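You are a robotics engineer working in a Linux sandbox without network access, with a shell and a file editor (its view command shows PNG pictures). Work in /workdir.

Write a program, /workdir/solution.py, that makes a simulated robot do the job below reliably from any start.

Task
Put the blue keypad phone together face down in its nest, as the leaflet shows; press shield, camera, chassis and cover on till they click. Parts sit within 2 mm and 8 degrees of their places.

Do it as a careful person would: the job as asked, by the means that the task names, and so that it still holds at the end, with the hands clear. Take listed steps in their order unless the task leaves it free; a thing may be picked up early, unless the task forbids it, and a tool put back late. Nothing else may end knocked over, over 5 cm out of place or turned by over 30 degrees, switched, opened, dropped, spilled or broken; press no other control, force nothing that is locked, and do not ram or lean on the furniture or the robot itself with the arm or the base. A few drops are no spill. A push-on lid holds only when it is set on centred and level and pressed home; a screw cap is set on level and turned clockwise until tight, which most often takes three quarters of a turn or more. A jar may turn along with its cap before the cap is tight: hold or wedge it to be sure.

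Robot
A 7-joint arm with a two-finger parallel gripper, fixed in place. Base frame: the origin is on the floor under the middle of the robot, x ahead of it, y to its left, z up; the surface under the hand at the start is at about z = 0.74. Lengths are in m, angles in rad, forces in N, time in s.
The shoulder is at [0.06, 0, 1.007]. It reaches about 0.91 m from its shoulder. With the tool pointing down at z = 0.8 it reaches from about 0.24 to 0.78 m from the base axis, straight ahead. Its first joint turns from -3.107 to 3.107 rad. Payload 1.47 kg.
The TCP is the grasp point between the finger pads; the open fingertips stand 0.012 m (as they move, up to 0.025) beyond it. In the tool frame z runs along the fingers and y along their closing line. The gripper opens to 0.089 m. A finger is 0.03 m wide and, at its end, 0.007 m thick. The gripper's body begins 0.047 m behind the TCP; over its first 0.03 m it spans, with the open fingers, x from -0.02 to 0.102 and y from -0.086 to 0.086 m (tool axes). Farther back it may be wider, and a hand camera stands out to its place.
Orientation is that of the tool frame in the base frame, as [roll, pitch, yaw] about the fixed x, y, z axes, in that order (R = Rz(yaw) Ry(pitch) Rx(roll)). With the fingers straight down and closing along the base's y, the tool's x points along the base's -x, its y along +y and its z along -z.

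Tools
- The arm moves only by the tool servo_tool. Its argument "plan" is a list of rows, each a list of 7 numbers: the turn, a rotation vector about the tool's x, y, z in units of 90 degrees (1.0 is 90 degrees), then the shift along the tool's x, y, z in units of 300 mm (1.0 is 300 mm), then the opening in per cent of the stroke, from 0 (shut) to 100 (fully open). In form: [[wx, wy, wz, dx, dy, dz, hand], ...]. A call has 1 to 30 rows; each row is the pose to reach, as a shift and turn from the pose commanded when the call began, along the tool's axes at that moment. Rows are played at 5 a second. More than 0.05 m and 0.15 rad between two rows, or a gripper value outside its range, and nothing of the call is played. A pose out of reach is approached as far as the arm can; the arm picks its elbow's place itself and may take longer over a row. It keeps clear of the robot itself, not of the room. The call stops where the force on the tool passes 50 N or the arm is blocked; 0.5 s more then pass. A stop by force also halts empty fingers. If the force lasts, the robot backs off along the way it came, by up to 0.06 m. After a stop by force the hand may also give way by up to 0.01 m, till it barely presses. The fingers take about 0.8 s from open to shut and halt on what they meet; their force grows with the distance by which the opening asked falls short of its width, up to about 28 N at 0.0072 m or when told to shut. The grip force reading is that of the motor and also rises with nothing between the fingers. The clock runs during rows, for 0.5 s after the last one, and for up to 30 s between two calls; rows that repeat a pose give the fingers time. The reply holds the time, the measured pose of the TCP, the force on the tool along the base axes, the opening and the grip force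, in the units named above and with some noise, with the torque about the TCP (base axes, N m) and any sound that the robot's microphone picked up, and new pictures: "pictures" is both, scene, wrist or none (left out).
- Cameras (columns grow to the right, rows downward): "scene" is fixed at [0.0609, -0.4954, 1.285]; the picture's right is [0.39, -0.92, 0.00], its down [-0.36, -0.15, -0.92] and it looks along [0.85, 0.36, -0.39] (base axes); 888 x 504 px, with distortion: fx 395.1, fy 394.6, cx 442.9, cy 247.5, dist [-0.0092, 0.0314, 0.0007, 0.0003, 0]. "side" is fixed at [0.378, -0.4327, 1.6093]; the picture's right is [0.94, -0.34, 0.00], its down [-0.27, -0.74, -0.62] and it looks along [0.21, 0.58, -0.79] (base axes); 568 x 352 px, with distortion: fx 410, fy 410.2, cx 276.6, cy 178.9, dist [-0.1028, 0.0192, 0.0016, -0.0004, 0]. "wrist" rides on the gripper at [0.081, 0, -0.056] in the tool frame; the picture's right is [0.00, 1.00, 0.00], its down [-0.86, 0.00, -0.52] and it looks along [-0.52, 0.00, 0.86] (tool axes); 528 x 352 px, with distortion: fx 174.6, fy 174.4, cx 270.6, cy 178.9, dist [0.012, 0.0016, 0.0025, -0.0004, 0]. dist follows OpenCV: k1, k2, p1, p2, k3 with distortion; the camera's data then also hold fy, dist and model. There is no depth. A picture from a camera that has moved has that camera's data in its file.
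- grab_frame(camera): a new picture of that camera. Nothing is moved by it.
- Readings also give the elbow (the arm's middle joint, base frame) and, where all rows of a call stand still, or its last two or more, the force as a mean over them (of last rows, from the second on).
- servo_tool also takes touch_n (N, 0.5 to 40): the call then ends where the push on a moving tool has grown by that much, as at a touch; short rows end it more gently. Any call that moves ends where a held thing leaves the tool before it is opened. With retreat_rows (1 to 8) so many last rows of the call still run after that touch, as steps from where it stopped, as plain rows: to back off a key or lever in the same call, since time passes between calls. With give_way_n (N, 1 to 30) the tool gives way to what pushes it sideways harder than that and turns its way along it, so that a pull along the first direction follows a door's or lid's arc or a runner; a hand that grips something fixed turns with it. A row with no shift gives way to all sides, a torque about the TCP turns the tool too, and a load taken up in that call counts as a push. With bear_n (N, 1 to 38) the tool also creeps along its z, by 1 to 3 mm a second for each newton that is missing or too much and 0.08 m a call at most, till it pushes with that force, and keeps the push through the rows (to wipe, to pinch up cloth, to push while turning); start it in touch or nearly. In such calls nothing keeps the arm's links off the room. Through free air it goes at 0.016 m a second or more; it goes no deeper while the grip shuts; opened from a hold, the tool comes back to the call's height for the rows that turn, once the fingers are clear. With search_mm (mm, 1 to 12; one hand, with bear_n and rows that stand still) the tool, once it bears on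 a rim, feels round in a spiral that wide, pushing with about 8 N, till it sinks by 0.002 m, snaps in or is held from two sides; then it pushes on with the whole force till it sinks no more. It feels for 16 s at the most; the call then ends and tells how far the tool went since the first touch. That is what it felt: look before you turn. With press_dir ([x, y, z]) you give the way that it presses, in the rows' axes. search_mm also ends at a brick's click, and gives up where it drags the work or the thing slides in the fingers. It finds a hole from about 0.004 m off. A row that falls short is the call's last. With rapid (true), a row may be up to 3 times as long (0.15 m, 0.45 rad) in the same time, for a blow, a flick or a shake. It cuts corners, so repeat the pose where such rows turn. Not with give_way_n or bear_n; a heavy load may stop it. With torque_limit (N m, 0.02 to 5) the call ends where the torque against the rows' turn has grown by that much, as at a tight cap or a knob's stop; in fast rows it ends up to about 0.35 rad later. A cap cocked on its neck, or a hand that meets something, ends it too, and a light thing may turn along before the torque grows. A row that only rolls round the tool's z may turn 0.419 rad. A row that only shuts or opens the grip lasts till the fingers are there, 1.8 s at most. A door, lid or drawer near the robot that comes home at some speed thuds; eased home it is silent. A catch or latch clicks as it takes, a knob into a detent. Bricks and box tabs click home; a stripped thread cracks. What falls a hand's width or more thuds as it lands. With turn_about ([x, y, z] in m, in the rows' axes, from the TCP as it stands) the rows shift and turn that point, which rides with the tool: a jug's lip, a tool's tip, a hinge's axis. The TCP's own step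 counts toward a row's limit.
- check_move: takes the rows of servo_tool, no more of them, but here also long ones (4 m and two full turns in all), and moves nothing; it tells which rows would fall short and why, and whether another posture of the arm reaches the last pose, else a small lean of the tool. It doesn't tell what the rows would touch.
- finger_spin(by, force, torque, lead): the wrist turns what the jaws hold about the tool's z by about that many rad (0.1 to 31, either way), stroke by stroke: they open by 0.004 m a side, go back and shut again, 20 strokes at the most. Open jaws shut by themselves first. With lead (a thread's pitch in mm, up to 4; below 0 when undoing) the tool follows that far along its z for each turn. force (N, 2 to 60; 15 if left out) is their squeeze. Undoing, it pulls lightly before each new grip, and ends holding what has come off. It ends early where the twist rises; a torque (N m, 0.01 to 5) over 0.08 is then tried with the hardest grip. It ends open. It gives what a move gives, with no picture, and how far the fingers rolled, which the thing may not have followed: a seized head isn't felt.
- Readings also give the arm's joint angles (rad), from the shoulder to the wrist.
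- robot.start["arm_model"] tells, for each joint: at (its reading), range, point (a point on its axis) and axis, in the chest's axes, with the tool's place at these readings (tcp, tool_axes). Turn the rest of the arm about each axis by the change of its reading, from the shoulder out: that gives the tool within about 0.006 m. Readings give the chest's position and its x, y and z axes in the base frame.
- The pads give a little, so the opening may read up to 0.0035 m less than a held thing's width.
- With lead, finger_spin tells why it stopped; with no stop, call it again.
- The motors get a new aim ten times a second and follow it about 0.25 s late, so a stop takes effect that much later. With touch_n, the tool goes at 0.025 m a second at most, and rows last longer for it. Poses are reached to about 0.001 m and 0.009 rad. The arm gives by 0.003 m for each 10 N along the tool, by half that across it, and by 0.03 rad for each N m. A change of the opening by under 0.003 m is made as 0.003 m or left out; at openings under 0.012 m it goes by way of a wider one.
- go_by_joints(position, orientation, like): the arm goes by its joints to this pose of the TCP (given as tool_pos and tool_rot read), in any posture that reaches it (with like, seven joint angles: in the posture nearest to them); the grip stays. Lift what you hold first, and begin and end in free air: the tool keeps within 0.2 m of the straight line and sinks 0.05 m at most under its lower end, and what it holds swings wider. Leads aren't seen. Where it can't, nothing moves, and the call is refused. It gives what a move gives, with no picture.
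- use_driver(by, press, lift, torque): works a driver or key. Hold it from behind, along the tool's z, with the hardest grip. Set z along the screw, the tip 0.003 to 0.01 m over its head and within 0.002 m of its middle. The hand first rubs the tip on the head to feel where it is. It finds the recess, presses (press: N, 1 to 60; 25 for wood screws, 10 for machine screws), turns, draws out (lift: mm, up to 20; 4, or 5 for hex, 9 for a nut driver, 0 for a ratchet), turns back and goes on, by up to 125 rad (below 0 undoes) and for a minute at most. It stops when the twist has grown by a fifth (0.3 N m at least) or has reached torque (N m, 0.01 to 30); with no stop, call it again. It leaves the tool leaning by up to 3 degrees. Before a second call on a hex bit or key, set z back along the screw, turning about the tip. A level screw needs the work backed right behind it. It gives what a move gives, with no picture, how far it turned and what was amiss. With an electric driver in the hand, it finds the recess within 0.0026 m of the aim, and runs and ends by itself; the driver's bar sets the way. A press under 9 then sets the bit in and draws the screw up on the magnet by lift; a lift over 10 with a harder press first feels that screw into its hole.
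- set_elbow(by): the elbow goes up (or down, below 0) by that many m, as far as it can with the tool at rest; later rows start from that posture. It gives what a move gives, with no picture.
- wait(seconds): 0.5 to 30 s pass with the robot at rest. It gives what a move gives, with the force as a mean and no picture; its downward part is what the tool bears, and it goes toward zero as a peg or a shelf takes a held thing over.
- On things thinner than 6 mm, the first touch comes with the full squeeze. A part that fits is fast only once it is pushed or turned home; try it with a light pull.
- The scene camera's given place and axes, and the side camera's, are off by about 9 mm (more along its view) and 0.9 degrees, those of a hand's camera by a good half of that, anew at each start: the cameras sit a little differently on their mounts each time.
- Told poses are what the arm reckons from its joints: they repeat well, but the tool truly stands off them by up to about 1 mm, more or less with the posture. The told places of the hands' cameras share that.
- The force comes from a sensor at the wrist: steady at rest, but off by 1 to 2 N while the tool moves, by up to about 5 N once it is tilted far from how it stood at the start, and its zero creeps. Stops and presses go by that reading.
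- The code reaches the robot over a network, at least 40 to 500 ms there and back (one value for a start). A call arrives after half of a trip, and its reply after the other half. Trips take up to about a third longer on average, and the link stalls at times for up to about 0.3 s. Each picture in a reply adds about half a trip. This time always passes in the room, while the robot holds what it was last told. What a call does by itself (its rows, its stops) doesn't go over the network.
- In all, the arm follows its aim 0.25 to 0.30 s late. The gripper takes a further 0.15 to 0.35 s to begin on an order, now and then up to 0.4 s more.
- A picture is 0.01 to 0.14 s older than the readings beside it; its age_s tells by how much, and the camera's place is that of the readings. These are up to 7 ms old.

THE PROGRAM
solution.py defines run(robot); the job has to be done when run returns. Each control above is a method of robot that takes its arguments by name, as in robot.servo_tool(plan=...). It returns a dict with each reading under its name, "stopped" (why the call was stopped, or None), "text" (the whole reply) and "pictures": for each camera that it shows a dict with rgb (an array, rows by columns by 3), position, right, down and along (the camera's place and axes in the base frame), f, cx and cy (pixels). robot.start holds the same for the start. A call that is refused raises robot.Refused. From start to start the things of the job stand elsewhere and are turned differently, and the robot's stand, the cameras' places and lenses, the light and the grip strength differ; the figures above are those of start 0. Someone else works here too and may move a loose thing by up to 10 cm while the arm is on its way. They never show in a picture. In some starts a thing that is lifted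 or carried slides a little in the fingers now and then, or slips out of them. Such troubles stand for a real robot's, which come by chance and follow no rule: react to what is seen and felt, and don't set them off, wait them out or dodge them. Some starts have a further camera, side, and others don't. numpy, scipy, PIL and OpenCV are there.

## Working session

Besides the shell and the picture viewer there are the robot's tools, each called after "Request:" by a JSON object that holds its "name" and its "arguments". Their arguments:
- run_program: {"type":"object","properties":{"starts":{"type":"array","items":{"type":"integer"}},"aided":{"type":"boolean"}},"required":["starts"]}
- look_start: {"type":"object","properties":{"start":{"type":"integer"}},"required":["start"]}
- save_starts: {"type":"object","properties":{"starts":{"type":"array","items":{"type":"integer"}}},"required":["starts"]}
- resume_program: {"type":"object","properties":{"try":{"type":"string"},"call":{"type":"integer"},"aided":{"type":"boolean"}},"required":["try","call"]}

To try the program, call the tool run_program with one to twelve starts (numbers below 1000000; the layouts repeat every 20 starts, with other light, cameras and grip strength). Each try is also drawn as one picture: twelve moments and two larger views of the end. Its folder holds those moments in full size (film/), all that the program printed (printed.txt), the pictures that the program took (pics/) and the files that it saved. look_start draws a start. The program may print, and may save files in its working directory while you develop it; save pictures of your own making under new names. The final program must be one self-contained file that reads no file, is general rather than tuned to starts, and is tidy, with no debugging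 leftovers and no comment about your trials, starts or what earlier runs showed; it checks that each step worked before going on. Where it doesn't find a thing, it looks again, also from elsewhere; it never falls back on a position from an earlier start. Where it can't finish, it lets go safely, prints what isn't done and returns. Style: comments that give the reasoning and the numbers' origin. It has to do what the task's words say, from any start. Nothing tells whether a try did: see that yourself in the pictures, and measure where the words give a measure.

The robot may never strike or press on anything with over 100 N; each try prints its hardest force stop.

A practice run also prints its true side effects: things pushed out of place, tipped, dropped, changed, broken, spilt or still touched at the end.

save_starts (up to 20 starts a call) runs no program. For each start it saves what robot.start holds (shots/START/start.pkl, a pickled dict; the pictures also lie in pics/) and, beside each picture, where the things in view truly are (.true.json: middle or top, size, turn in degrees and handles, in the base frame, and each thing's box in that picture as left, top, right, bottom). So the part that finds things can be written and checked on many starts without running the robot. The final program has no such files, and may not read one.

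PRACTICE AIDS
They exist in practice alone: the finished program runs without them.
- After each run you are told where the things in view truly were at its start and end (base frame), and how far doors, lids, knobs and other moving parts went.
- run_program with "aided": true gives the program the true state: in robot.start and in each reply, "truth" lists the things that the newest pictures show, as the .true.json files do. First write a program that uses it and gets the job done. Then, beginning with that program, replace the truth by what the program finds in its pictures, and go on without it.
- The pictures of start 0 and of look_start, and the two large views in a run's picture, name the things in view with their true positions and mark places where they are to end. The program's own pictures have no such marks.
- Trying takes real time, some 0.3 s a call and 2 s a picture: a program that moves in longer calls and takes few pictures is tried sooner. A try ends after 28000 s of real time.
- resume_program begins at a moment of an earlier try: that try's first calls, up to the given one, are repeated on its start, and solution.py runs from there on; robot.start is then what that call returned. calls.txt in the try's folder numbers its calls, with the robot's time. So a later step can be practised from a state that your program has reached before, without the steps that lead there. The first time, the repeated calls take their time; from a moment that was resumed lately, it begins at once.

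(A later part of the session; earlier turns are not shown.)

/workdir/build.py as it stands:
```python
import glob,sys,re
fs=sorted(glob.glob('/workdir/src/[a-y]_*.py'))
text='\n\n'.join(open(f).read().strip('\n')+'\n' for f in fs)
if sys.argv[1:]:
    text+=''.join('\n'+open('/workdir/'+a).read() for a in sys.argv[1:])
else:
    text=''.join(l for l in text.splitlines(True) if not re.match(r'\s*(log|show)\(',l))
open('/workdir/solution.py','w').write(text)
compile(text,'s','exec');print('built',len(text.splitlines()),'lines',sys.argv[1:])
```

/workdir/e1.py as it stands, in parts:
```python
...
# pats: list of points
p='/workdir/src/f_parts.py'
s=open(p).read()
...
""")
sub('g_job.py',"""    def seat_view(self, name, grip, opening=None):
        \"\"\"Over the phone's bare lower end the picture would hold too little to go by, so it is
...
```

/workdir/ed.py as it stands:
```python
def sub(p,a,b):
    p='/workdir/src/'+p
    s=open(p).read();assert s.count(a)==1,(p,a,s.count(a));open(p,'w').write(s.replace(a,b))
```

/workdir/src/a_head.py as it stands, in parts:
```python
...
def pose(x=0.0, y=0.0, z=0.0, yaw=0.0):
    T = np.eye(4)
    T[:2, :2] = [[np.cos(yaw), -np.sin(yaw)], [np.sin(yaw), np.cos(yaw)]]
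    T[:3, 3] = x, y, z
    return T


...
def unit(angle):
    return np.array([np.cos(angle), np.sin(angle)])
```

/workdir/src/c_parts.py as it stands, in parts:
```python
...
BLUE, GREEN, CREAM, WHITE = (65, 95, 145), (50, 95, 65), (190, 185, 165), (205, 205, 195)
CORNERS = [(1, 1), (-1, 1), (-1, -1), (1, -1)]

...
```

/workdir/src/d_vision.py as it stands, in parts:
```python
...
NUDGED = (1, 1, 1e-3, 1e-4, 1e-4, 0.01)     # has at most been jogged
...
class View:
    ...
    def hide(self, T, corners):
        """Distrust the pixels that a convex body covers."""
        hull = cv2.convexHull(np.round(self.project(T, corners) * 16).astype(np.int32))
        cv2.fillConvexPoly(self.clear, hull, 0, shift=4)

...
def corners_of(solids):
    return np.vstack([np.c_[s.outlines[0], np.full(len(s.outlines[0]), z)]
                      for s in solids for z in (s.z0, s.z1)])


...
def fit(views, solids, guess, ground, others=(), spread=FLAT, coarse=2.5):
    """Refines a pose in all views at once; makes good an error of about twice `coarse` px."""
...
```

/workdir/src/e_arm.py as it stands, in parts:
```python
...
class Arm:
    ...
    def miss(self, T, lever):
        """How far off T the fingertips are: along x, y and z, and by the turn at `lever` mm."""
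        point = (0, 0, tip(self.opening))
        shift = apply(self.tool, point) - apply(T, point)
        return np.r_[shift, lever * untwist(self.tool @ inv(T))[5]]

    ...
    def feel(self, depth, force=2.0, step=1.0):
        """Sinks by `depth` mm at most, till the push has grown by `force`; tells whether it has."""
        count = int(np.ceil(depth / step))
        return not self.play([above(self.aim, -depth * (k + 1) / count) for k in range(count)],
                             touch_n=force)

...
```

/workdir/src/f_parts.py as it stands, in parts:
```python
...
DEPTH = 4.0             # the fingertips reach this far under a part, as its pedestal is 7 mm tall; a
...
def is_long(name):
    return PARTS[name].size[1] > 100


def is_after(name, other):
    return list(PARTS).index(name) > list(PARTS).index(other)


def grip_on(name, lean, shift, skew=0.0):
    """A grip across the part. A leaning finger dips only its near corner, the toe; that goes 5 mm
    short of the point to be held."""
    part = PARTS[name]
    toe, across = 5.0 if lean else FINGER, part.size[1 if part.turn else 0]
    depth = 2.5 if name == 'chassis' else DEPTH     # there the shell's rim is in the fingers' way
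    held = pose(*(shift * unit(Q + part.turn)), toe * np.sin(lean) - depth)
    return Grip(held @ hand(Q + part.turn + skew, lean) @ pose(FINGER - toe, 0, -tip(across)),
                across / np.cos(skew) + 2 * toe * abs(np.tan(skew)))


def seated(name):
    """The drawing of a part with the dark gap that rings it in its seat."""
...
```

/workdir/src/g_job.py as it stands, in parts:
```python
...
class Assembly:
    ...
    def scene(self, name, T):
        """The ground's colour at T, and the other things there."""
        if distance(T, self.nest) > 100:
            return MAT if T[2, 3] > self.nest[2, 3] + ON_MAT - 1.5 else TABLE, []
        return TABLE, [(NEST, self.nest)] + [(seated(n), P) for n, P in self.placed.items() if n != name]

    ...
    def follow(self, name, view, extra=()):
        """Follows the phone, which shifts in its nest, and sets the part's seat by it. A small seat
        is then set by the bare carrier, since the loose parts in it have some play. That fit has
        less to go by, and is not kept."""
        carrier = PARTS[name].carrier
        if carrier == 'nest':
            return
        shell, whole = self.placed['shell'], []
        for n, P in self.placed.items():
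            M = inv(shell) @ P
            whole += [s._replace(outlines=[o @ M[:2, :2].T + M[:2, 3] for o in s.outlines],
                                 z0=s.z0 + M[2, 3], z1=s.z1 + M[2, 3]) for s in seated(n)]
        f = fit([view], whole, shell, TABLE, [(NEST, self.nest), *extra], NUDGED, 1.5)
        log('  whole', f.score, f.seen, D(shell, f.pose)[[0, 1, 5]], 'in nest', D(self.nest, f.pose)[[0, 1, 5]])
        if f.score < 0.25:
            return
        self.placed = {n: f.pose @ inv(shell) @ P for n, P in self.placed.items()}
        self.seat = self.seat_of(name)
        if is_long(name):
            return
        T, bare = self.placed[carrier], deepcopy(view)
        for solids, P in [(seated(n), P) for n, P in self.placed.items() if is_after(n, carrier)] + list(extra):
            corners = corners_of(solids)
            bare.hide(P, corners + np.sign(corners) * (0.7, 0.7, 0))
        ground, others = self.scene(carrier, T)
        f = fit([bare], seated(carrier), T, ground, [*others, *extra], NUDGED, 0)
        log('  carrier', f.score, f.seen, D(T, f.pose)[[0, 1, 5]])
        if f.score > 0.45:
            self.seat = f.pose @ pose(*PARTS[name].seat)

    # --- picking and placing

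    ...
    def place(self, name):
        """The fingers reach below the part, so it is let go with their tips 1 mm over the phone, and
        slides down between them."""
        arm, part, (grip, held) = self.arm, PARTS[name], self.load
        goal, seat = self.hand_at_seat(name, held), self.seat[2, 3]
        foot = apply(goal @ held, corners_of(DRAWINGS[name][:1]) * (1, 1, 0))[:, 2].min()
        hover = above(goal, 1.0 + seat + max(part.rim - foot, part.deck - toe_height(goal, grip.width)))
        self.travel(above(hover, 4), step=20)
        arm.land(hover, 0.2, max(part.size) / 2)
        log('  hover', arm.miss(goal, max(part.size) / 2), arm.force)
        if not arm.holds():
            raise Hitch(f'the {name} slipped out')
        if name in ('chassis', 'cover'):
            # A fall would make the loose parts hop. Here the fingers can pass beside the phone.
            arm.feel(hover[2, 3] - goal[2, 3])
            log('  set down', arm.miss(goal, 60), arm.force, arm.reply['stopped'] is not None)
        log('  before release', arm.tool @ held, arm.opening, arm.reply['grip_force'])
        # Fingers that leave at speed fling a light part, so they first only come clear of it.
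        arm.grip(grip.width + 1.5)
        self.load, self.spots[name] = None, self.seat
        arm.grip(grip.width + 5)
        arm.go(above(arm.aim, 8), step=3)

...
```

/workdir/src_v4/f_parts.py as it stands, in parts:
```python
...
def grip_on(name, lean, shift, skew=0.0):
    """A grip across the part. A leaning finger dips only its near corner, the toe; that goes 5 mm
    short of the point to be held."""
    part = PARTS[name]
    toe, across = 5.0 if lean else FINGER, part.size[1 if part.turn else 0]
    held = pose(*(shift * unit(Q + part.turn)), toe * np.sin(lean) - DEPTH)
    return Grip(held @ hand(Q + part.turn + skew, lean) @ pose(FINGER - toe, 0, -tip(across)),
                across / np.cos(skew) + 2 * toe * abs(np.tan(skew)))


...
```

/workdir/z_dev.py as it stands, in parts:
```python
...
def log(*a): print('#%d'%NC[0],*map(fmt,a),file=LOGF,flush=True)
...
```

```bash
cd /workdir && python - <<'E'
from ed import sub
sub('f_parts.py',"""    depth = 2.5 if name == 'chassis' else DEPTH     # there the shell's rim is in the fingers' way
    held = pose(*(shift * unit(Q + part.turn)), toe * np.sin(lean) - depth)
""","""    held = pose(*(shift * unit(Q + part.turn)), toe * np.sin(lean) - DEPTH)
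""")
sub('g_job.py','''        if name in ('chassis', 'cover'):
            # A fall would make the loose parts hop. Here the fingers can pass beside the phone.
            arm.feel(hover[2, 3] - goal[2, 3])
            log('  set down', arm.miss(goal, 60), arm.force, arm.reply['stopped'] is not None)
''','')
sub('g_job.py','''        slides down between them."""''','''        slides down between them. That also leaves a push fit free to follow its lead-in; held
        fast, it would jerk the phone into line and make the loose parts hop."""''')
sub('g_job.py','''        if is_long(name):
            return
        T, bare = self.placed[carrier], deepcopy(view)
        for solids, P in [(seated(n), P) for n, P in self.placed.items() if is_after(n, carrier)] + list(extra):
            corners = corners_of(solids)
            bare.hide(P, corners + np.sign(corners) * (0.7, 0.7, 0))
        ground, others = self.scene(carrier, T)
        f = fit([bare], seated(carrier), T, ground, [*others, *extra], NUDGED, 0)
''','''        T, bare = self.placed[carrier], deepcopy(view)
        loose = [(seated(n), P) for n, P in self.placed.items() if is_after(n, carrier) and not is_long(n)]
        for solids, P in [*loose, *extra]:
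            corners = corners_of(solids)
            bare.hide(P, corners + np.sign(corners) * (0.7, 0.7, 0))
        if is_long(name) and carrier == 'shell':
            # Only its rim shows now, between dark gaps of unknown width; its colour marks it out.
            bare.hue = BLUISH
        ground, others = self.scene(carrier, T)
        f = fit([bare], seated(carrier), T, ground, [*others, *extra], NUDGED, 0)
''')
sub('c_parts.py',"CORNERS = [","BLUISH = (-0.3, -0.7, 1.0)      # a mix of the three that is about 0 for all but the blue parts\nCORNERS = [")
E
python build.py z_dev.py
```

```text
built 1404 lines ['z_dev.py']
```

Request:
{"name": "run_program", "arguments": {"starts": [110,111,112,113,114,115,116,117,118,119], "aided": true}}

```text
start 110: the program ran to its end; ended at 1148 s after 609 calls; force stops 0; side effects: none; picture: runs/047_start110/film.png
truly, at the start (base frame, m): blue front shell middle [0.548, 0.066, 0.756], turned -82.0 degrees; white number pad middle [0.668, -0.287, 0.755], turned -100.0 degrees; green menu pad middle [0.533, -0.191, 0.755], turned -100.0 degrees; long green board middle [0.525, 0.241, 0.754], turned -82.0 degrees; small screen module middle [0.682, -0.213, 0.754], turned -100.0 degrees; black earpiece middle [0.606, -0.201, 0.754], turned -100.0 degrees; white torch module middle [0.587, -0.306, 0.755], turned -100.0 degrees; coin motor middle [0.578, -0.357, 0.755], turned -100.0 degrees; ringer speaker middle [0.52, -0.265, 0.755], turned -100.0 degrees; yellow sim card middle [0.507, -0.336, 0.753], turned -100.0 degrees; small grey battery middle [0.679, 0.092, 0.756], turned -82.0 degrees; steel board shield middle [0.655, -0.363, 0.755], turned -100.0 degrees; square camera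 middle [0.596, -0.253, 0.755], turned -100.0 degrees; rear chassis middle [0.537, 0.154, 0.757], turned -82.0 degrees; blue battery cover middle [0.662, 0.221, 0.756], turned 8.0 degrees; housing rest middle [0.591, 0.161, 0.746], turned -82.0 degrees
truly, at the end (base frame, m): blue front shell middle [0.639, -0.053, 0.757], turned -90.0 degrees; white number pad middle [0.605, -0.052, 0.756], turned -90.0 degrees; green menu pad middle [0.633, -0.053, 0.756], turned -90.0 degrees; long green board middle [0.638, -0.053, 0.76], turned -90.0 degrees; small screen module middle [0.664, -0.053, 0.757], turned -90.0 degrees; ringer speaker middle [0.592, -0.053, 0.762], turned -90.0 degrees; yellow sim card middle [0.629, -0.053, 0.76], turned -90.0 degrees; small grey battery middle [0.63, -0.053, 0.765], turned -90.0 degrees; steel board shield middle [0.665, -0.053, 0.761], turned -88.0 degrees; rear chassis middle [0.639, -0.053, 0.761], turned -90.0 degrees; blue battery cover middle [0.639, -0.053, 0.766], turned -90.0 degrees; housing rest middle [0.591, 0.161, 0.746], turned -82.0 degrees; module rest middle [0.597, -0.279, 0.746], turned -100.0 degrees; leaflet middle [0.872, 0.028, 0.873], turned -96.0 degrees

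start 111: the program ran to its end; ended at 1023 s after 545 calls; force stops 0; side effects: none; picture: runs/047_start111/film.png
truly, at the start (base frame, m): blue front shell middle [0.507, 0.085, 0.756], turned -94.0 degrees; white number pad middle [0.651, -0.228, 0.755], turned -87.0 degrees; green menu pad middle [0.497, -0.166, 0.755], turned -87.0 degrees; long green board middle [0.52, 0.26, 0.754], turned -94.0 degrees; small screen module middle [0.647, -0.153, 0.754], turned -87.0 degrees; black earpiece middle [0.57, -0.159, 0.754], turned -87.0 degrees; white torch module middle [0.576, -0.265, 0.755], turned -87.0 degrees; coin motor middle [0.579, -0.317, 0.755], turned -87.0 degrees; ringer speaker middle [0.502, -0.241, 0.755], turned -87.0 degrees; yellow sim card middle [0.506, -0.313, 0.753], turned -87.0 degrees; small grey battery middle [0.641, 0.084, 0.756], turned -94.0 degrees; steel board shield middle [0.656, -0.304, 0.755], turned -87.0 degrees; square camera middle [0.573, -0.212, 0.755], turned -87.0 degrees; rear chassis middle [0.514, 0.173, 0.757], turned -94.0 degrees; blue battery cover middle [0.65, 0.213, 0.756], turned -4.0 degrees; module rest middle [0.58, -0.237, 0.746], turned -87.0 degrees
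truly, at the end (base frame, m): blue front shell middle [0.639, -0.053, 0.757], turned -90.0 degrees; white number pad middle [0.605, -0.053, 0.756], turned -90.0 degrees; green menu pad middle [0.633, -0.053, 0.756], turned -90.0 degrees; long green board middle [0.639, -0.053, 0.76], turned -90.0 degrees; small screen module middle [0.664, -0.053, 0.757], turned -90.0 degrees; black earpiece middle [0.69, -0.053, 0.757], turned -91.0 degrees; white torch module middle [0.685, -0.068, 0.762], turned -90.0 degrees; coin motor middle [0.685, -0.038, 0.761], turned -88.0 degrees; ringer speaker middle [0.593, -0.053, 0.762], turned -90.0 degrees; yellow sim card middle [0.63, -0.053, 0.76], turned -90.0 degrees; small grey battery middle [0.63, -0.053, 0.765], turned -90.0 degrees; steel board shield middle [0.666, -0.053, 0.761], turned -90.0 degrees; square camera middle [0.686, -0.053, 0.762], turned -90.0 degrees; rear chassis middle [0.639, -0.053, 0.761], turned -90.0 degrees; blue battery cover middle [0.639, -0.053, 0.766], turned -90.0 degrees; module rest middle [0.58, -0.237, 0.746], turned -87.0 degrees

start 112: the program ran to its end; ended at 1175 s after 579 calls; force stops 0; side effects: none; picture: runs/047_start112/film.png
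truly, at the start (base frame, m): blue front shell middle [0.233, 0.596, 0.756], turned -37.0 degrees; white number pad middle [0.595, 0.397, 0.755], turned -63.0 degrees; green menu pad middle [0.43, 0.39, 0.755], turned -63.0 degrees; long green board middle [0.094, 0.703, 0.754], turned -37.0 degrees; small screen module middle [0.56, 0.464, 0.754], turned -63.0 degrees; black earpiece middle [0.493, 0.427, 0.754], turned -63.0 degrees; white torch module middle [0.542, 0.333, 0.755], turned -63.0 degrees; coin motor middle [0.566, 0.287, 0.755], turned -63.0 degrees; ringer speaker middle [0.464, 0.324, 0.755], turned -63.0 degrees; yellow sim card middle [0.497, 0.26, 0.753], turned -63.0 degrees; small grey battery middle [0.308, 0.706, 0.756], turned -37.0 degrees; steel board shield middle [0.63, 0.329, 0.755], turned -63.0 degrees; square camera middle [0.517, 0.38, 0.755], turned -63.0 degrees; rear chassis middle [0.163, 0.649, 0.757], turned -37.0 degrees; blue battery cover middle [0.205, 0.785, 0.756], turned 53.0 degrees
truly, at the end (base frame, m): blue front shell middle [0.418, 0.555, 0.757], turned -45.0 degrees; white number pad middle [0.395, 0.532, 0.756], turned -45.0 degrees; green menu pad middle [0.415, 0.552, 0.756], turned -45.0 degrees; long green board middle [0.418, 0.555, 0.76], turned -45.0 degrees; small screen module middle [0.436, 0.573, 0.757], turned -45.0 degrees; white torch module middle [0.462, 0.578, 0.762], turned -44.0 degrees; ringer speaker middle [0.386, 0.522, 0.762], turned -45.0 degrees; yellow sim card middle [0.412, 0.549, 0.76], turned -45.0 degrees; small grey battery middle [0.412, 0.549, 0.765], turned -45.0 degrees; steel board shield middle [0.437, 0.574, 0.761], turned -44.0 degrees; rear chassis middle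 [0.418, 0.555, 0.761], turned -45.0 degrees; blue battery cover middle [0.418, 0.555, 0.766], turned -45.0 degrees; module rest middle [0.533, 0.36, 0.746], turned -63.0 degrees; housing rest middle [0.197, 0.693, 0.746], turned -37.0 degrees; leaflet middle [0.63, 0.724, 0.873], turned -50.0 degrees

start 113: the program ran to its end; ended at 1086 s after 533 calls; force stops 0; side effects: none; picture: runs/047_start113/film.png
truly, at the start (base frame, m): blue front shell middle [0.602, 0.13, 0.756], turned -92.0 degrees; white number pad middle [0.629, -0.233, 0.755], turned -105.0 degrees; green menu pad middle [0.503, -0.127, 0.755], turned -105.0 degrees; long green board middle [0.608, 0.306, 0.754], turned -92.0 degrees; small screen module middle [0.649, -0.161, 0.754], turned -105.0 degrees; black earpiece middle [0.574, -0.143, 0.754], turned -105.0 degrees; white torch module middle [0.546, -0.245, 0.755], turned -105.0 degrees; coin motor middle [0.533, -0.295, 0.755], turned -105.0 degrees; ringer speaker middle [0.483, -0.199, 0.755], turned -105.0 degrees; yellow sim card middle [0.464, -0.269, 0.753], turned -105.0 degrees; small grey battery middle [0.735, 0.133, 0.756], turned -92.0 degrees; steel board shield middle [0.609, -0.308, 0.755], turned -105.0 degrees; square camera middle [0.56, -0.194, 0.755], turned -105.0 degrees; rear chassis middle [0.605, 0.218, 0.757], turned -92.0 degrees; blue battery cover middle [0.74, 0.263, 0.756], turned -2.0 degrees; housing rest middle [0.66, 0.216, 0.746], turned -92.0 degrees
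truly, at the end (base frame, m): blue front shell middle [0.639, -0.003, 0.757], turned -90.0 degrees; white number pad middle [0.605, -0.003, 0.756], turned -90.0 degrees; green menu pad middle [0.633, -0.003, 0.756], turned -90.0 degrees; long green board middle [0.638, -0.003, 0.76], turned -90.0 degrees; small screen module middle [0.664, -0.003, 0.757], turned -90.0 degrees; black earpiece middle [0.69, -0.003, 0.757], turned -90.0 degrees; white torch module middle [0.685, -0.018, 0.762], turned -90.0 degrees; coin motor middle [0.685, 0.011, 0.761], turned -89.0 degrees; ringer speaker middle [0.592, -0.003, 0.762], turned -90.0 degrees; yellow sim card middle [0.629, -0.003, 0.76], turned -91.0 degrees; small grey battery middle [0.63, -0.003, 0.765], turned -90.0 degrees; steel board shield middle [0.665, -0.003, 0.761], turned -90.0 degrees; square camera middle [0.685, -0.003, 0.762], turned -90.0 degrees; rear chassis middle [0.639, -0.003, 0.761], turned -90.0 degrees; blue battery cover middle [0.639, -0.003, 0.766], turned -90.0 degrees; module rest middle [0.558, -0.219, 0.746], turned -105.0 degrees

start 114: the program ran to its end; ended at 978 s after 506 calls; force stops 0; side effects: none; picture: runs/047_start114/film.png
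truly, at the start (base frame, m): blue front shell middle [0.52, 0.151, 0.756], turned -100.0 degrees; white number pad middle [0.686, -0.174, 0.755], turned -74.0 degrees; green menu pad middle [0.523, -0.149, 0.755], turned -74.0 degrees; long green board middle [0.551, 0.324, 0.754], turned -100.0 degrees; small screen module middle [0.665, -0.102, 0.754], turned -74.0 degrees; black earpiece middle [0.592, -0.126, 0.754], turned -74.0 degrees; white torch module middle [0.622, -0.228, 0.755], turned -74.0 degrees; coin motor middle [0.636, -0.277, 0.755], turned -74.0 degrees; ringer speaker middle [0.544, -0.221, 0.755], turned -74.0 degrees; yellow sim card middle [0.564, -0.29, 0.753], turned -74.0 degrees; small grey battery middle [0.652, 0.136, 0.756], turned -100.0 degrees; steel board shield middle [0.708, -0.248, 0.755], turned -74.0 degrees; square camera middle [0.607, -0.177, 0.755], turned -74.0 degrees; rear chassis middle [0.535, 0.238, 0.757], turned -100.0 degrees; blue battery cover middle [0.675, 0.264, 0.756], turned -10.0 degrees; module rest middle [0.619, -0.199, 0.746], turned -74.0 degrees
truly, at the end (base frame, m): blue front shell middle [0.639, -0.003, 0.757], turned -90.0 degrees; white number pad middle [0.605, -0.003, 0.756], turned -90.0 degrees; green menu pad middle [0.633, -0.003, 0.756], turned -90.0 degrees; long green board middle [0.639, -0.003, 0.76], turned -90.0 degrees; small screen module middle [0.663, -0.003, 0.757], turned -90.0 degrees; ringer speaker middle [0.593, -0.003, 0.762], turned -90.0 degrees; yellow sim card middle [0.63, -0.003, 0.76], turned -90.0 degrees; steel board shield middle [0.666, -0.003, 0.761], turned -91.0 degrees; rear chassis middle [0.639, -0.003, 0.761], turned -90.0 degrees; blue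 battery cover middle [0.639, -0.003, 0.766], turned -90.0 degrees; module rest middle [0.619, -0.199, 0.746], turned -74.0 degrees; housing rest middle [0.589, 0.228, 0.746], turned -100.0 degrees; leaflet middle [0.918, -0.001, 0.873], turned -91.0 degrees

start 115: the program ran to its end; ended at 1045 s after 557 calls; force stops 0; side effects: none; picture: runs/047_start115/film.png
truly, at the start (base frame, m): blue front shell middle [0.406, 0.546, 0.756], turned -42.0 degrees; white number pad middle [0.704, 0.313, 0.755], turned -39.0 degrees; green menu pad middle [0.555, 0.241, 0.755], turned -39.0 degrees; long green board middle [0.276, 0.665, 0.754], turned -42.0 degrees; small screen module middle [0.646, 0.36, 0.754], turned -39.0 degrees; ringer speaker middle [0.613, 0.194, 0.755], turned -39.0 degrees; yellow sim card middle [0.668, 0.148, 0.753], turned -39.0 degrees; small grey battery middle [0.489, 0.649, 0.756], turned -42.0 degrees; steel board shield middle [0.764, 0.264, 0.755], turned -39.0 degrees; rear chassis middle [0.341, 0.605, 0.757], turned -42.0 degrees; blue battery cover middle [0.394, 0.737, 0.756], turned 48.0 degrees; housing rest middle [0.378, 0.646, 0.746], turned -42.0 degrees
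truly, at the end (base frame, m): blue front shell middle [0.524, 0.45, 0.757], turned -45.0 degrees; white number pad middle [0.5, 0.426, 0.756], turned -45.0 degrees; green menu pad middle [0.52, 0.446, 0.756], turned -45.0 degrees; long green board middle [0.524, 0.45, 0.76], turned -45.0 degrees; small screen module middle [0.542, 0.468, 0.757], turned -45.0 degrees; ringer speaker middle [0.491, 0.417, 0.762], turned -46.0 degrees; yellow sim card middle [0.518, 0.443, 0.76], turned -45.0 degrees; small grey battery middle [0.518, 0.443, 0.765], turned -45.0 degrees; steel board shield middle [0.543, 0.469, 0.761], turned -46.0 degrees; rear chassis middle [0.524, 0.45, 0.761], turned -45.0 degrees; blue battery cover middle [0.524, 0.45, 0.766], turned -45.0 degrees; module rest middle [0.662, 0.254, 0.746], turned -39.0 degrees; housing rest middle [0.378, 0.646, 0.746], turned -42.0 degrees; leaflet middle [0.732, 0.653, 0.873], turned -44.0 degrees

start 116: the program ran to its end; ended at 1097 s after 512 calls; force stops 0; side effects: none; picture: runs/047_start116/film.png
truly, at the start (base frame, m): blue front shell middle [0.307, 0.593, 0.756], turned -40.0 degrees; white number pad middle [0.597, 0.351, 0.755], turned -59.0 degrees; green menu pad middle [0.433, 0.334, 0.755], turned -59.0 degrees; long green board middle [0.173, 0.707, 0.754], turned -40.0 degrees; small screen module middle [0.559, 0.415, 0.754], turned -59.0 degrees; black earpiece middle [0.494, 0.374, 0.754], turned -59.0 degrees; white torch module middle [0.549, 0.283, 0.755], turned -59.0 degrees; coin motor middle [0.575, 0.238, 0.755], turned -59.0 degrees; ringer speaker middle [0.472, 0.269, 0.755], turned -59.0 degrees; yellow sim card middle [0.509, 0.208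, 0.753], turned -59.0 degrees; small grey battery middle [0.387, 0.7, 0.756], turned -40.0 degrees; steel board shield middle [0.637, 0.285, 0.755], turned -59.0 degrees; square camera middle [0.521, 0.328, 0.755], turned -59.0 degrees; rear chassis middle [0.24, 0.65, 0.757], turned -40.0 degrees; blue battery cover middle [0.288, 0.784, 0.756], turned 50.0 degrees; module rest middle [0.538, 0.31, 0.746], turned -59.0 degrees
truly, at the end (base frame, m): blue front shell middle [0.453, 0.52, 0.757], turned -45.0 degrees; white number pad middle [0.43, 0.497, 0.756], turned -45.0 degrees; green menu pad middle [0.449, 0.517, 0.756], turned -45.0 degrees; long green board middle [0.453, 0.521, 0.76], turned -45.0 degrees; small screen module middle [0.471, 0.538, 0.757], turned -45.0 degrees; black earpiece middle [0.49, 0.557, 0.757], turned -45.0 degrees; white torch module middle [0.497, 0.543, 0.762], turned -45.0 degrees; coin motor middle [0.476, 0.564, 0.761], turned -44.0 degrees; ringer speaker middle [0.421, 0.487, 0.762], turned -45.0 degrees; yellow sim card middle [0.447, 0.514, 0.76], turned -45.0 degrees; small grey battery middle [0.447, 0.514, 0.765], turned -45.0 degrees; steel board shield middle [0.472, 0.54, 0.761], turned -45.0 degrees; square camera middle [0.486, 0.554, 0.762], turned -45.0 degrees; rear chassis middle [0.453, 0.52, 0.761], turned -45.0 degrees; blue battery cover middle [0.453, 0.52, 0.766], turned -45.0 degrees; module rest middle [0.538, 0.309, 0.746], turned -59.0 degrees

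start 117: the program ran to its end; ended at 1016 s after 523 calls; force stops 0; side effects: none; picture: runs/047_start117/film.png
truly, at the start (base frame, m): blue front shell middle [0.356, 0.484, 0.756], turned -30.0 degrees; white number pad middle [0.707, 0.327, 0.755], turned -39.0 degrees; green menu pad middle [0.558, 0.254, 0.755], turned -39.0 degrees; long green board middle [0.204, 0.572, 0.754], turned -30.0 degrees; small screen module middle [0.649, 0.374, 0.754], turned -39.0 degrees; black earpiece middle [0.602, 0.313, 0.754], turned -39.0 degrees; white torch module middle [0.684, 0.246, 0.755], turned -39.0 degrees; coin motor middle [0.725, 0.214, 0.755], turned -39.0 degrees; ringer speaker middle [0.617, 0.207, 0.755], turned -39.0 degrees; yellow sim card middle [0.673, 0.162, 0.753], turned -39.0 degrees; small grey battery middle [0.416, 0.603, 0.756], turned -30.0 degrees; steel board shield middle [0.767, 0.278, 0.755], turned -39.0 degrees; square camera middle [0.643, 0.28, 0.755], turned -39.0 degrees; rear chassis middle [0.28, 0.528, 0.757], turned -30.0 degrees; blue battery cover middle [0.303, 0.668, 0.756], turned 60.0 degrees; housing rest middle [0.307, 0.575, 0.746], turned -30.0 degrees
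truly, at the end (base frame, m): blue front shell middle [0.524, 0.449, 0.757], turned -45.0 degrees; white number pad middle [0.501, 0.426, 0.756], turned -45.0 degrees; green menu pad middle [0.521, 0.445, 0.756], turned -45.0 degrees; long green board middle [0.525, 0.449, 0.76], turned -45.0 degrees; small screen module middle [0.542, 0.467, 0.757], turned -44.0 degrees; black earpiece middle [0.561, 0.486, 0.757], turned -44.0 degrees; white torch module middle [0.568, 0.472, 0.762], turned -45.0 degrees; coin motor middle [0.547, 0.493, 0.761], turned -45.0 degrees; ringer speaker middle [0.492, 0.416, 0.762], turned -45.0 degrees; yellow sim card middle [0.518, 0.443, 0.76], turned -45.0 degrees; small grey battery middle [0.518, 0.443, 0.765], turned -45.0 degrees; steel board shield middle [0.544, 0.468, 0.761], turned -45.0 degrees; square camera middle [0.558, 0.483, 0.762], turned -45.0 degrees; rear chassis middle [0.524, 0.449, 0.761], turned -45.0 degrees; blue battery cover middle [0.524, 0.449, 0.766], turned -45.0 degrees; module rest middle [0.666, 0.268, 0.746], turned -39.0 degrees

start 118: the program ran to its end; ended at 1016 s after 540 calls; force stops 0; side effects: none; picture: runs/047_start118/film.png
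truly, at the start (base frame, m): blue front shell middle [0.586, 0.149, 0.756], turned -93.0 degrees; white number pad middle [0.681, -0.125, 0.755], turned -75.0 degrees; green menu pad middle [0.518, -0.096, 0.755], turned -75.0 degrees; long green board middle [0.595, 0.324, 0.754], turned -93.0 degrees; small screen module middle [0.661, -0.053, 0.754], turned -75.0 degrees; black earpiece middle [0.587, -0.074, 0.754], turned -75.0 degrees; white torch module middle [0.615, -0.177, 0.755], turned -75.0 degrees; coin motor middle [0.628, -0.227, 0.755], turned -75.0 degrees; ringer speaker middle [0.537, -0.168, 0.755], turned -75.0 degrees; yellow sim card middle [0.555, -0.238, 0.753], turned -75.0 degrees; small grey battery middle [0.719, 0.15, 0.756], turned -93.0 degrees; steel board shield middle [0.7, -0.199, 0.755], turned -75.0 degrees; square camera middle [0.601, -0.125, 0.755], turned -75.0 degrees; rear chassis middle [0.59, 0.236, 0.757], turned -93.0 degrees; blue battery cover middle [0.725, 0.28, 0.756], turned -3.0 degrees; housing rest middle [0.645, 0.234, 0.746], turned -93.0 degrees
truly, at the end (base frame, m): blue front shell middle [0.639, 0.047, 0.757], turned -90.0 degrees; white number pad middle [0.605, 0.047, 0.756], turned -90.0 degrees; green menu pad middle [0.633, 0.047, 0.756], turned -90.0 degrees; long green board middle [0.639, 0.047, 0.76], turned -90.0 degrees; small screen module middle [0.664, 0.047, 0.757], turned -90.0 degrees; black earpiece middle [0.69, 0.047, 0.757], turned -90.0 degrees; white torch module middle [0.685, 0.032, 0.762], turned -90.0 degrees; coin motor middle [0.685, 0.062, 0.761], turned -89.0 degrees; ringer speaker middle [0.592, 0.047, 0.762], turned -90.0 degrees; yellow sim card middle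 [0.63, 0.047, 0.76], turned -90.0 degrees; small grey battery middle [0.63, 0.047, 0.765], turned -90.0 degrees; steel board shield middle [0.666, 0.047, 0.761], turned -90.0 degrees; square camera middle [0.686, 0.047, 0.762], turned -90.0 degrees; rear chassis middle [0.639, 0.047, 0.761], turned -90.0 degrees; blue battery cover middle [0.639, 0.047, 0.766], turned -90.0 degrees; module rest middle [0.612, -0.148, 0.746], turned -75.0 degrees

start 119: the program ran to its end; ended at 1018 s after 519 calls; force stops 0; side effects: none; picture: runs/047_start119/film.png
truly, at the start (base frame, m): blue front shell middle [0.265, 0.547, 0.756], turned -61.0 degrees; white number pad middle [0.621, 0.41, 0.755], turned -45.0 degrees; green menu pad middle [0.466, 0.353, 0.755], turned -45.0 degrees; long green board middle [0.179, 0.7, 0.754], turned -61.0 degrees; small screen module middle [0.568, 0.463, 0.754], turned -45.0 degrees; black earpiece middle [0.515, 0.407, 0.754], turned -45.0 degrees; ringer speaker middle [0.519, 0.3, 0.755], turned -45.0 degrees; yellow sim card middle [0.57, 0.25, 0.753], turned -45.0 degrees; small grey battery middle [0.377, 0.619, 0.756], turned -61.0 degrees; steel board shield middle [0.676, 0.356, 0.755], turned -45.0 degrees; square camera middle [0.552, 0.37, 0.755], turned -45.0 degrees; rear chassis middle [0.222, 0.623, 0.757], turned -61.0 degrees; blue battery cover middle [0.313, 0.732, 0.756], turned 29.0 degrees; module rest middle [0.574, 0.356, 0.746], turned -45.0 degrees
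truly, at the end (base frame, m): blue front shell middle [0.489, 0.556, 0.757], turned -45.0 degrees; white number pad middle [0.465, 0.532, 0.756], turned -45.0 degrees; green menu pad middle [0.485, 0.552, 0.756], turned -45.0 degrees; long green board middle [0.489, 0.556, 0.76], turned -45.0 degrees; small screen module middle [0.506, 0.573, 0.757], turned -45.0 degrees; ringer speaker middle [0.456, 0.523, 0.762], turned -45.0 degrees; yellow sim card middle [0.482, 0.549, 0.76], turned -45.0 degrees; small grey battery middle [0.482, 0.549, 0.765], turned -44.0 degrees; steel board shield middle [0.508, 0.575, 0.761], turned -45.0 degrees; rear chassis middle [0.489, 0.556, 0.761], turned -45.0 degrees; blue battery cover middle [0.489, 0.556, 0.766], turned -45.0 degrees; module rest middle [0.574, 0.356, 0.746], turned -45.0 degrees; housing rest middle [0.27, 0.65, 0.746], turned -61.0 degrees; leaflet middle [0.654, 0.721, 0.873], turned -44.0 degrees
```

```bash
cd /workdir && cp -r src src_v7 && wc -l src/*.py && python st.py 047 2>&1 | head -150
```

```text
   51 src/a_head.py
   38 src/b_shapes.py
   90 src/c_parts.py
  249 src/d_vision.py
  197 src/e_arm.py
   99 src/f_parts.py
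  587 src/g_job.py
 1311 total
047_start110 | screen:#191 !! rub [-2.28 -1.58 0. ] -0.13 | screen:#203 !! recheck failed menu pad | menu pad:#213 !! skim 1.41 [-1. -0. 0.] | motor:#371 !! rub [-0.86 -2.55 0. ] -0.09 | speaker:#473 !! rub [-2.27 0.14 0. ] 0.92 | speaker:#487 !! recheck failed motor
047_start111 | earpiece:#157 !! rub [-2.1 -0.22 0. ] -3.32 | screen:#198 !! recheck failed menu pad | menu pad:#209 !! skim 1.65 [-1. -0. 0.]
047_start112 | menu pad:#89 !! skim 1.41 [ 0.7 -0.71 -0. ] | screen:#187 !! rub [-0.95 -2.18 0. ] -0.08 | screen:#201 !! recheck failed menu pad | menu pad:#212 !! skim 0.27 [ 0.71 -0.7 -0. ]
047_start113 | board:#240 !! rub [0.86 1.12 0. ] -0.68
047_start114
047_start115 | battery:#485 !! rub [-0.51 1.21 0. ] -0.20
047_start116
047_start117 | screen:#196 !! rub [ 2.06 -1.06 0. ] -0.76 | battery:#473 !! ground -4.00
047_start118
047_start119 | camera:#262 CLICK False | shield:#271 !! ground -4.00
number pad spot>=0.81 next<=0.52 close>=0.87 slant>=0.91 seat>=0.94 whole>=0.71 off 0.67/0.97 pat -0.23..0.26 
screen     spot>=0.84 next<=0.39 close>=0.85 slant>=0.83 seat>=0.72 whole>=0.82 off 0.74/1.77 pat -0.48..-0.03 
torch      spot>=0.82 next<=0.61 close>=0.82 slant>=0.86 seat>=0.95 whole>=0.42 off 0.45/1.04 pat -0.70..0.27 
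camera     spot>=0.81 next<=0.60 close>=0.78 slant>=0.83 seat>=0.61 whole>=0.58 off 0.57/1.00 pat 1.07..1.45 [8, 8, 13, 13, 13, 13, 13, 18, 18, 38]
speaker    spot>=0.75 next<=0.45 close>=0.83 slant>=0.86 seat>=0.75 whole>=0.40 off 0.54/2.38 pat -0.12..0.32 
earpiece   spot>=0.85 next<=0.57 close>=0.84 slant>=0.84 seat>=0.86 whole>=0.79 off 0.55/1.57 pat -0.54..0.28 
board      spot>=0.68 next<=0.38 close>=0.74 slant>=0.60 seat>=0.67 whole>=0.80 off 0.62/1.01 pat -0.41..1.65 
chassis    spot>=0.74 next<=0.36 close>=0.77 slant>=0.77 seat>=0.56 whole>=0.67 off 0.66/1.61 pat 1.06..1.41 [23, 23, 23, 23, 23, 28, 28, 28, 28, 33]
battery    spot>=0.73 next<=0.56 close>=0.75 slant>=0.68 seat>=0.81 whole>=0.52 off 0.30/0.54 pat -0.20..0.83 
motor      spot>=0.57 next<=0.52 close>=0.67 slant>=0.38 seat>=0.85 whole>=0.45 off 0.46/1.60 pat -0.46..1.27 
cover      spot>=0.64 next<=0.35 close>=0.60 slant>=0.59 seat>=0.50 whole>=0.62 off 0.93/1.47 pat 1.00..1.35 [13, 18, 18, 18, 18, 18, 23, 23, 23, 23]
SIM        spot>=0.62 next<=0.29 close>=0.75 slant>=0.73 seat>=0.76 whole>=0.54 off 0.39/0.77 pat -0.21..0.32 
shell      spot>=0.55 next<=0.43 close>=0.65 slant>=0.65 seat>=0.60 whole>=0.00 off 0.59/1.26 pat -0.27..0.29 
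shield     spot>=0.63 next<=0.53 close>=0.63 slant>=0.70 seat>=0.80 whole>=0.68 off 0.37/1.09 pat 1.01..1.46 [13, 13, 18, 18, 18, 18, 28, 28, 28, 28]
menu pad   spot>=0.57 next<=0.39 close>=0.62 slant>=0.62 seat>=0.65 whole>=0.59 off 0.72/18.54 pat -0.24..1.11 
```

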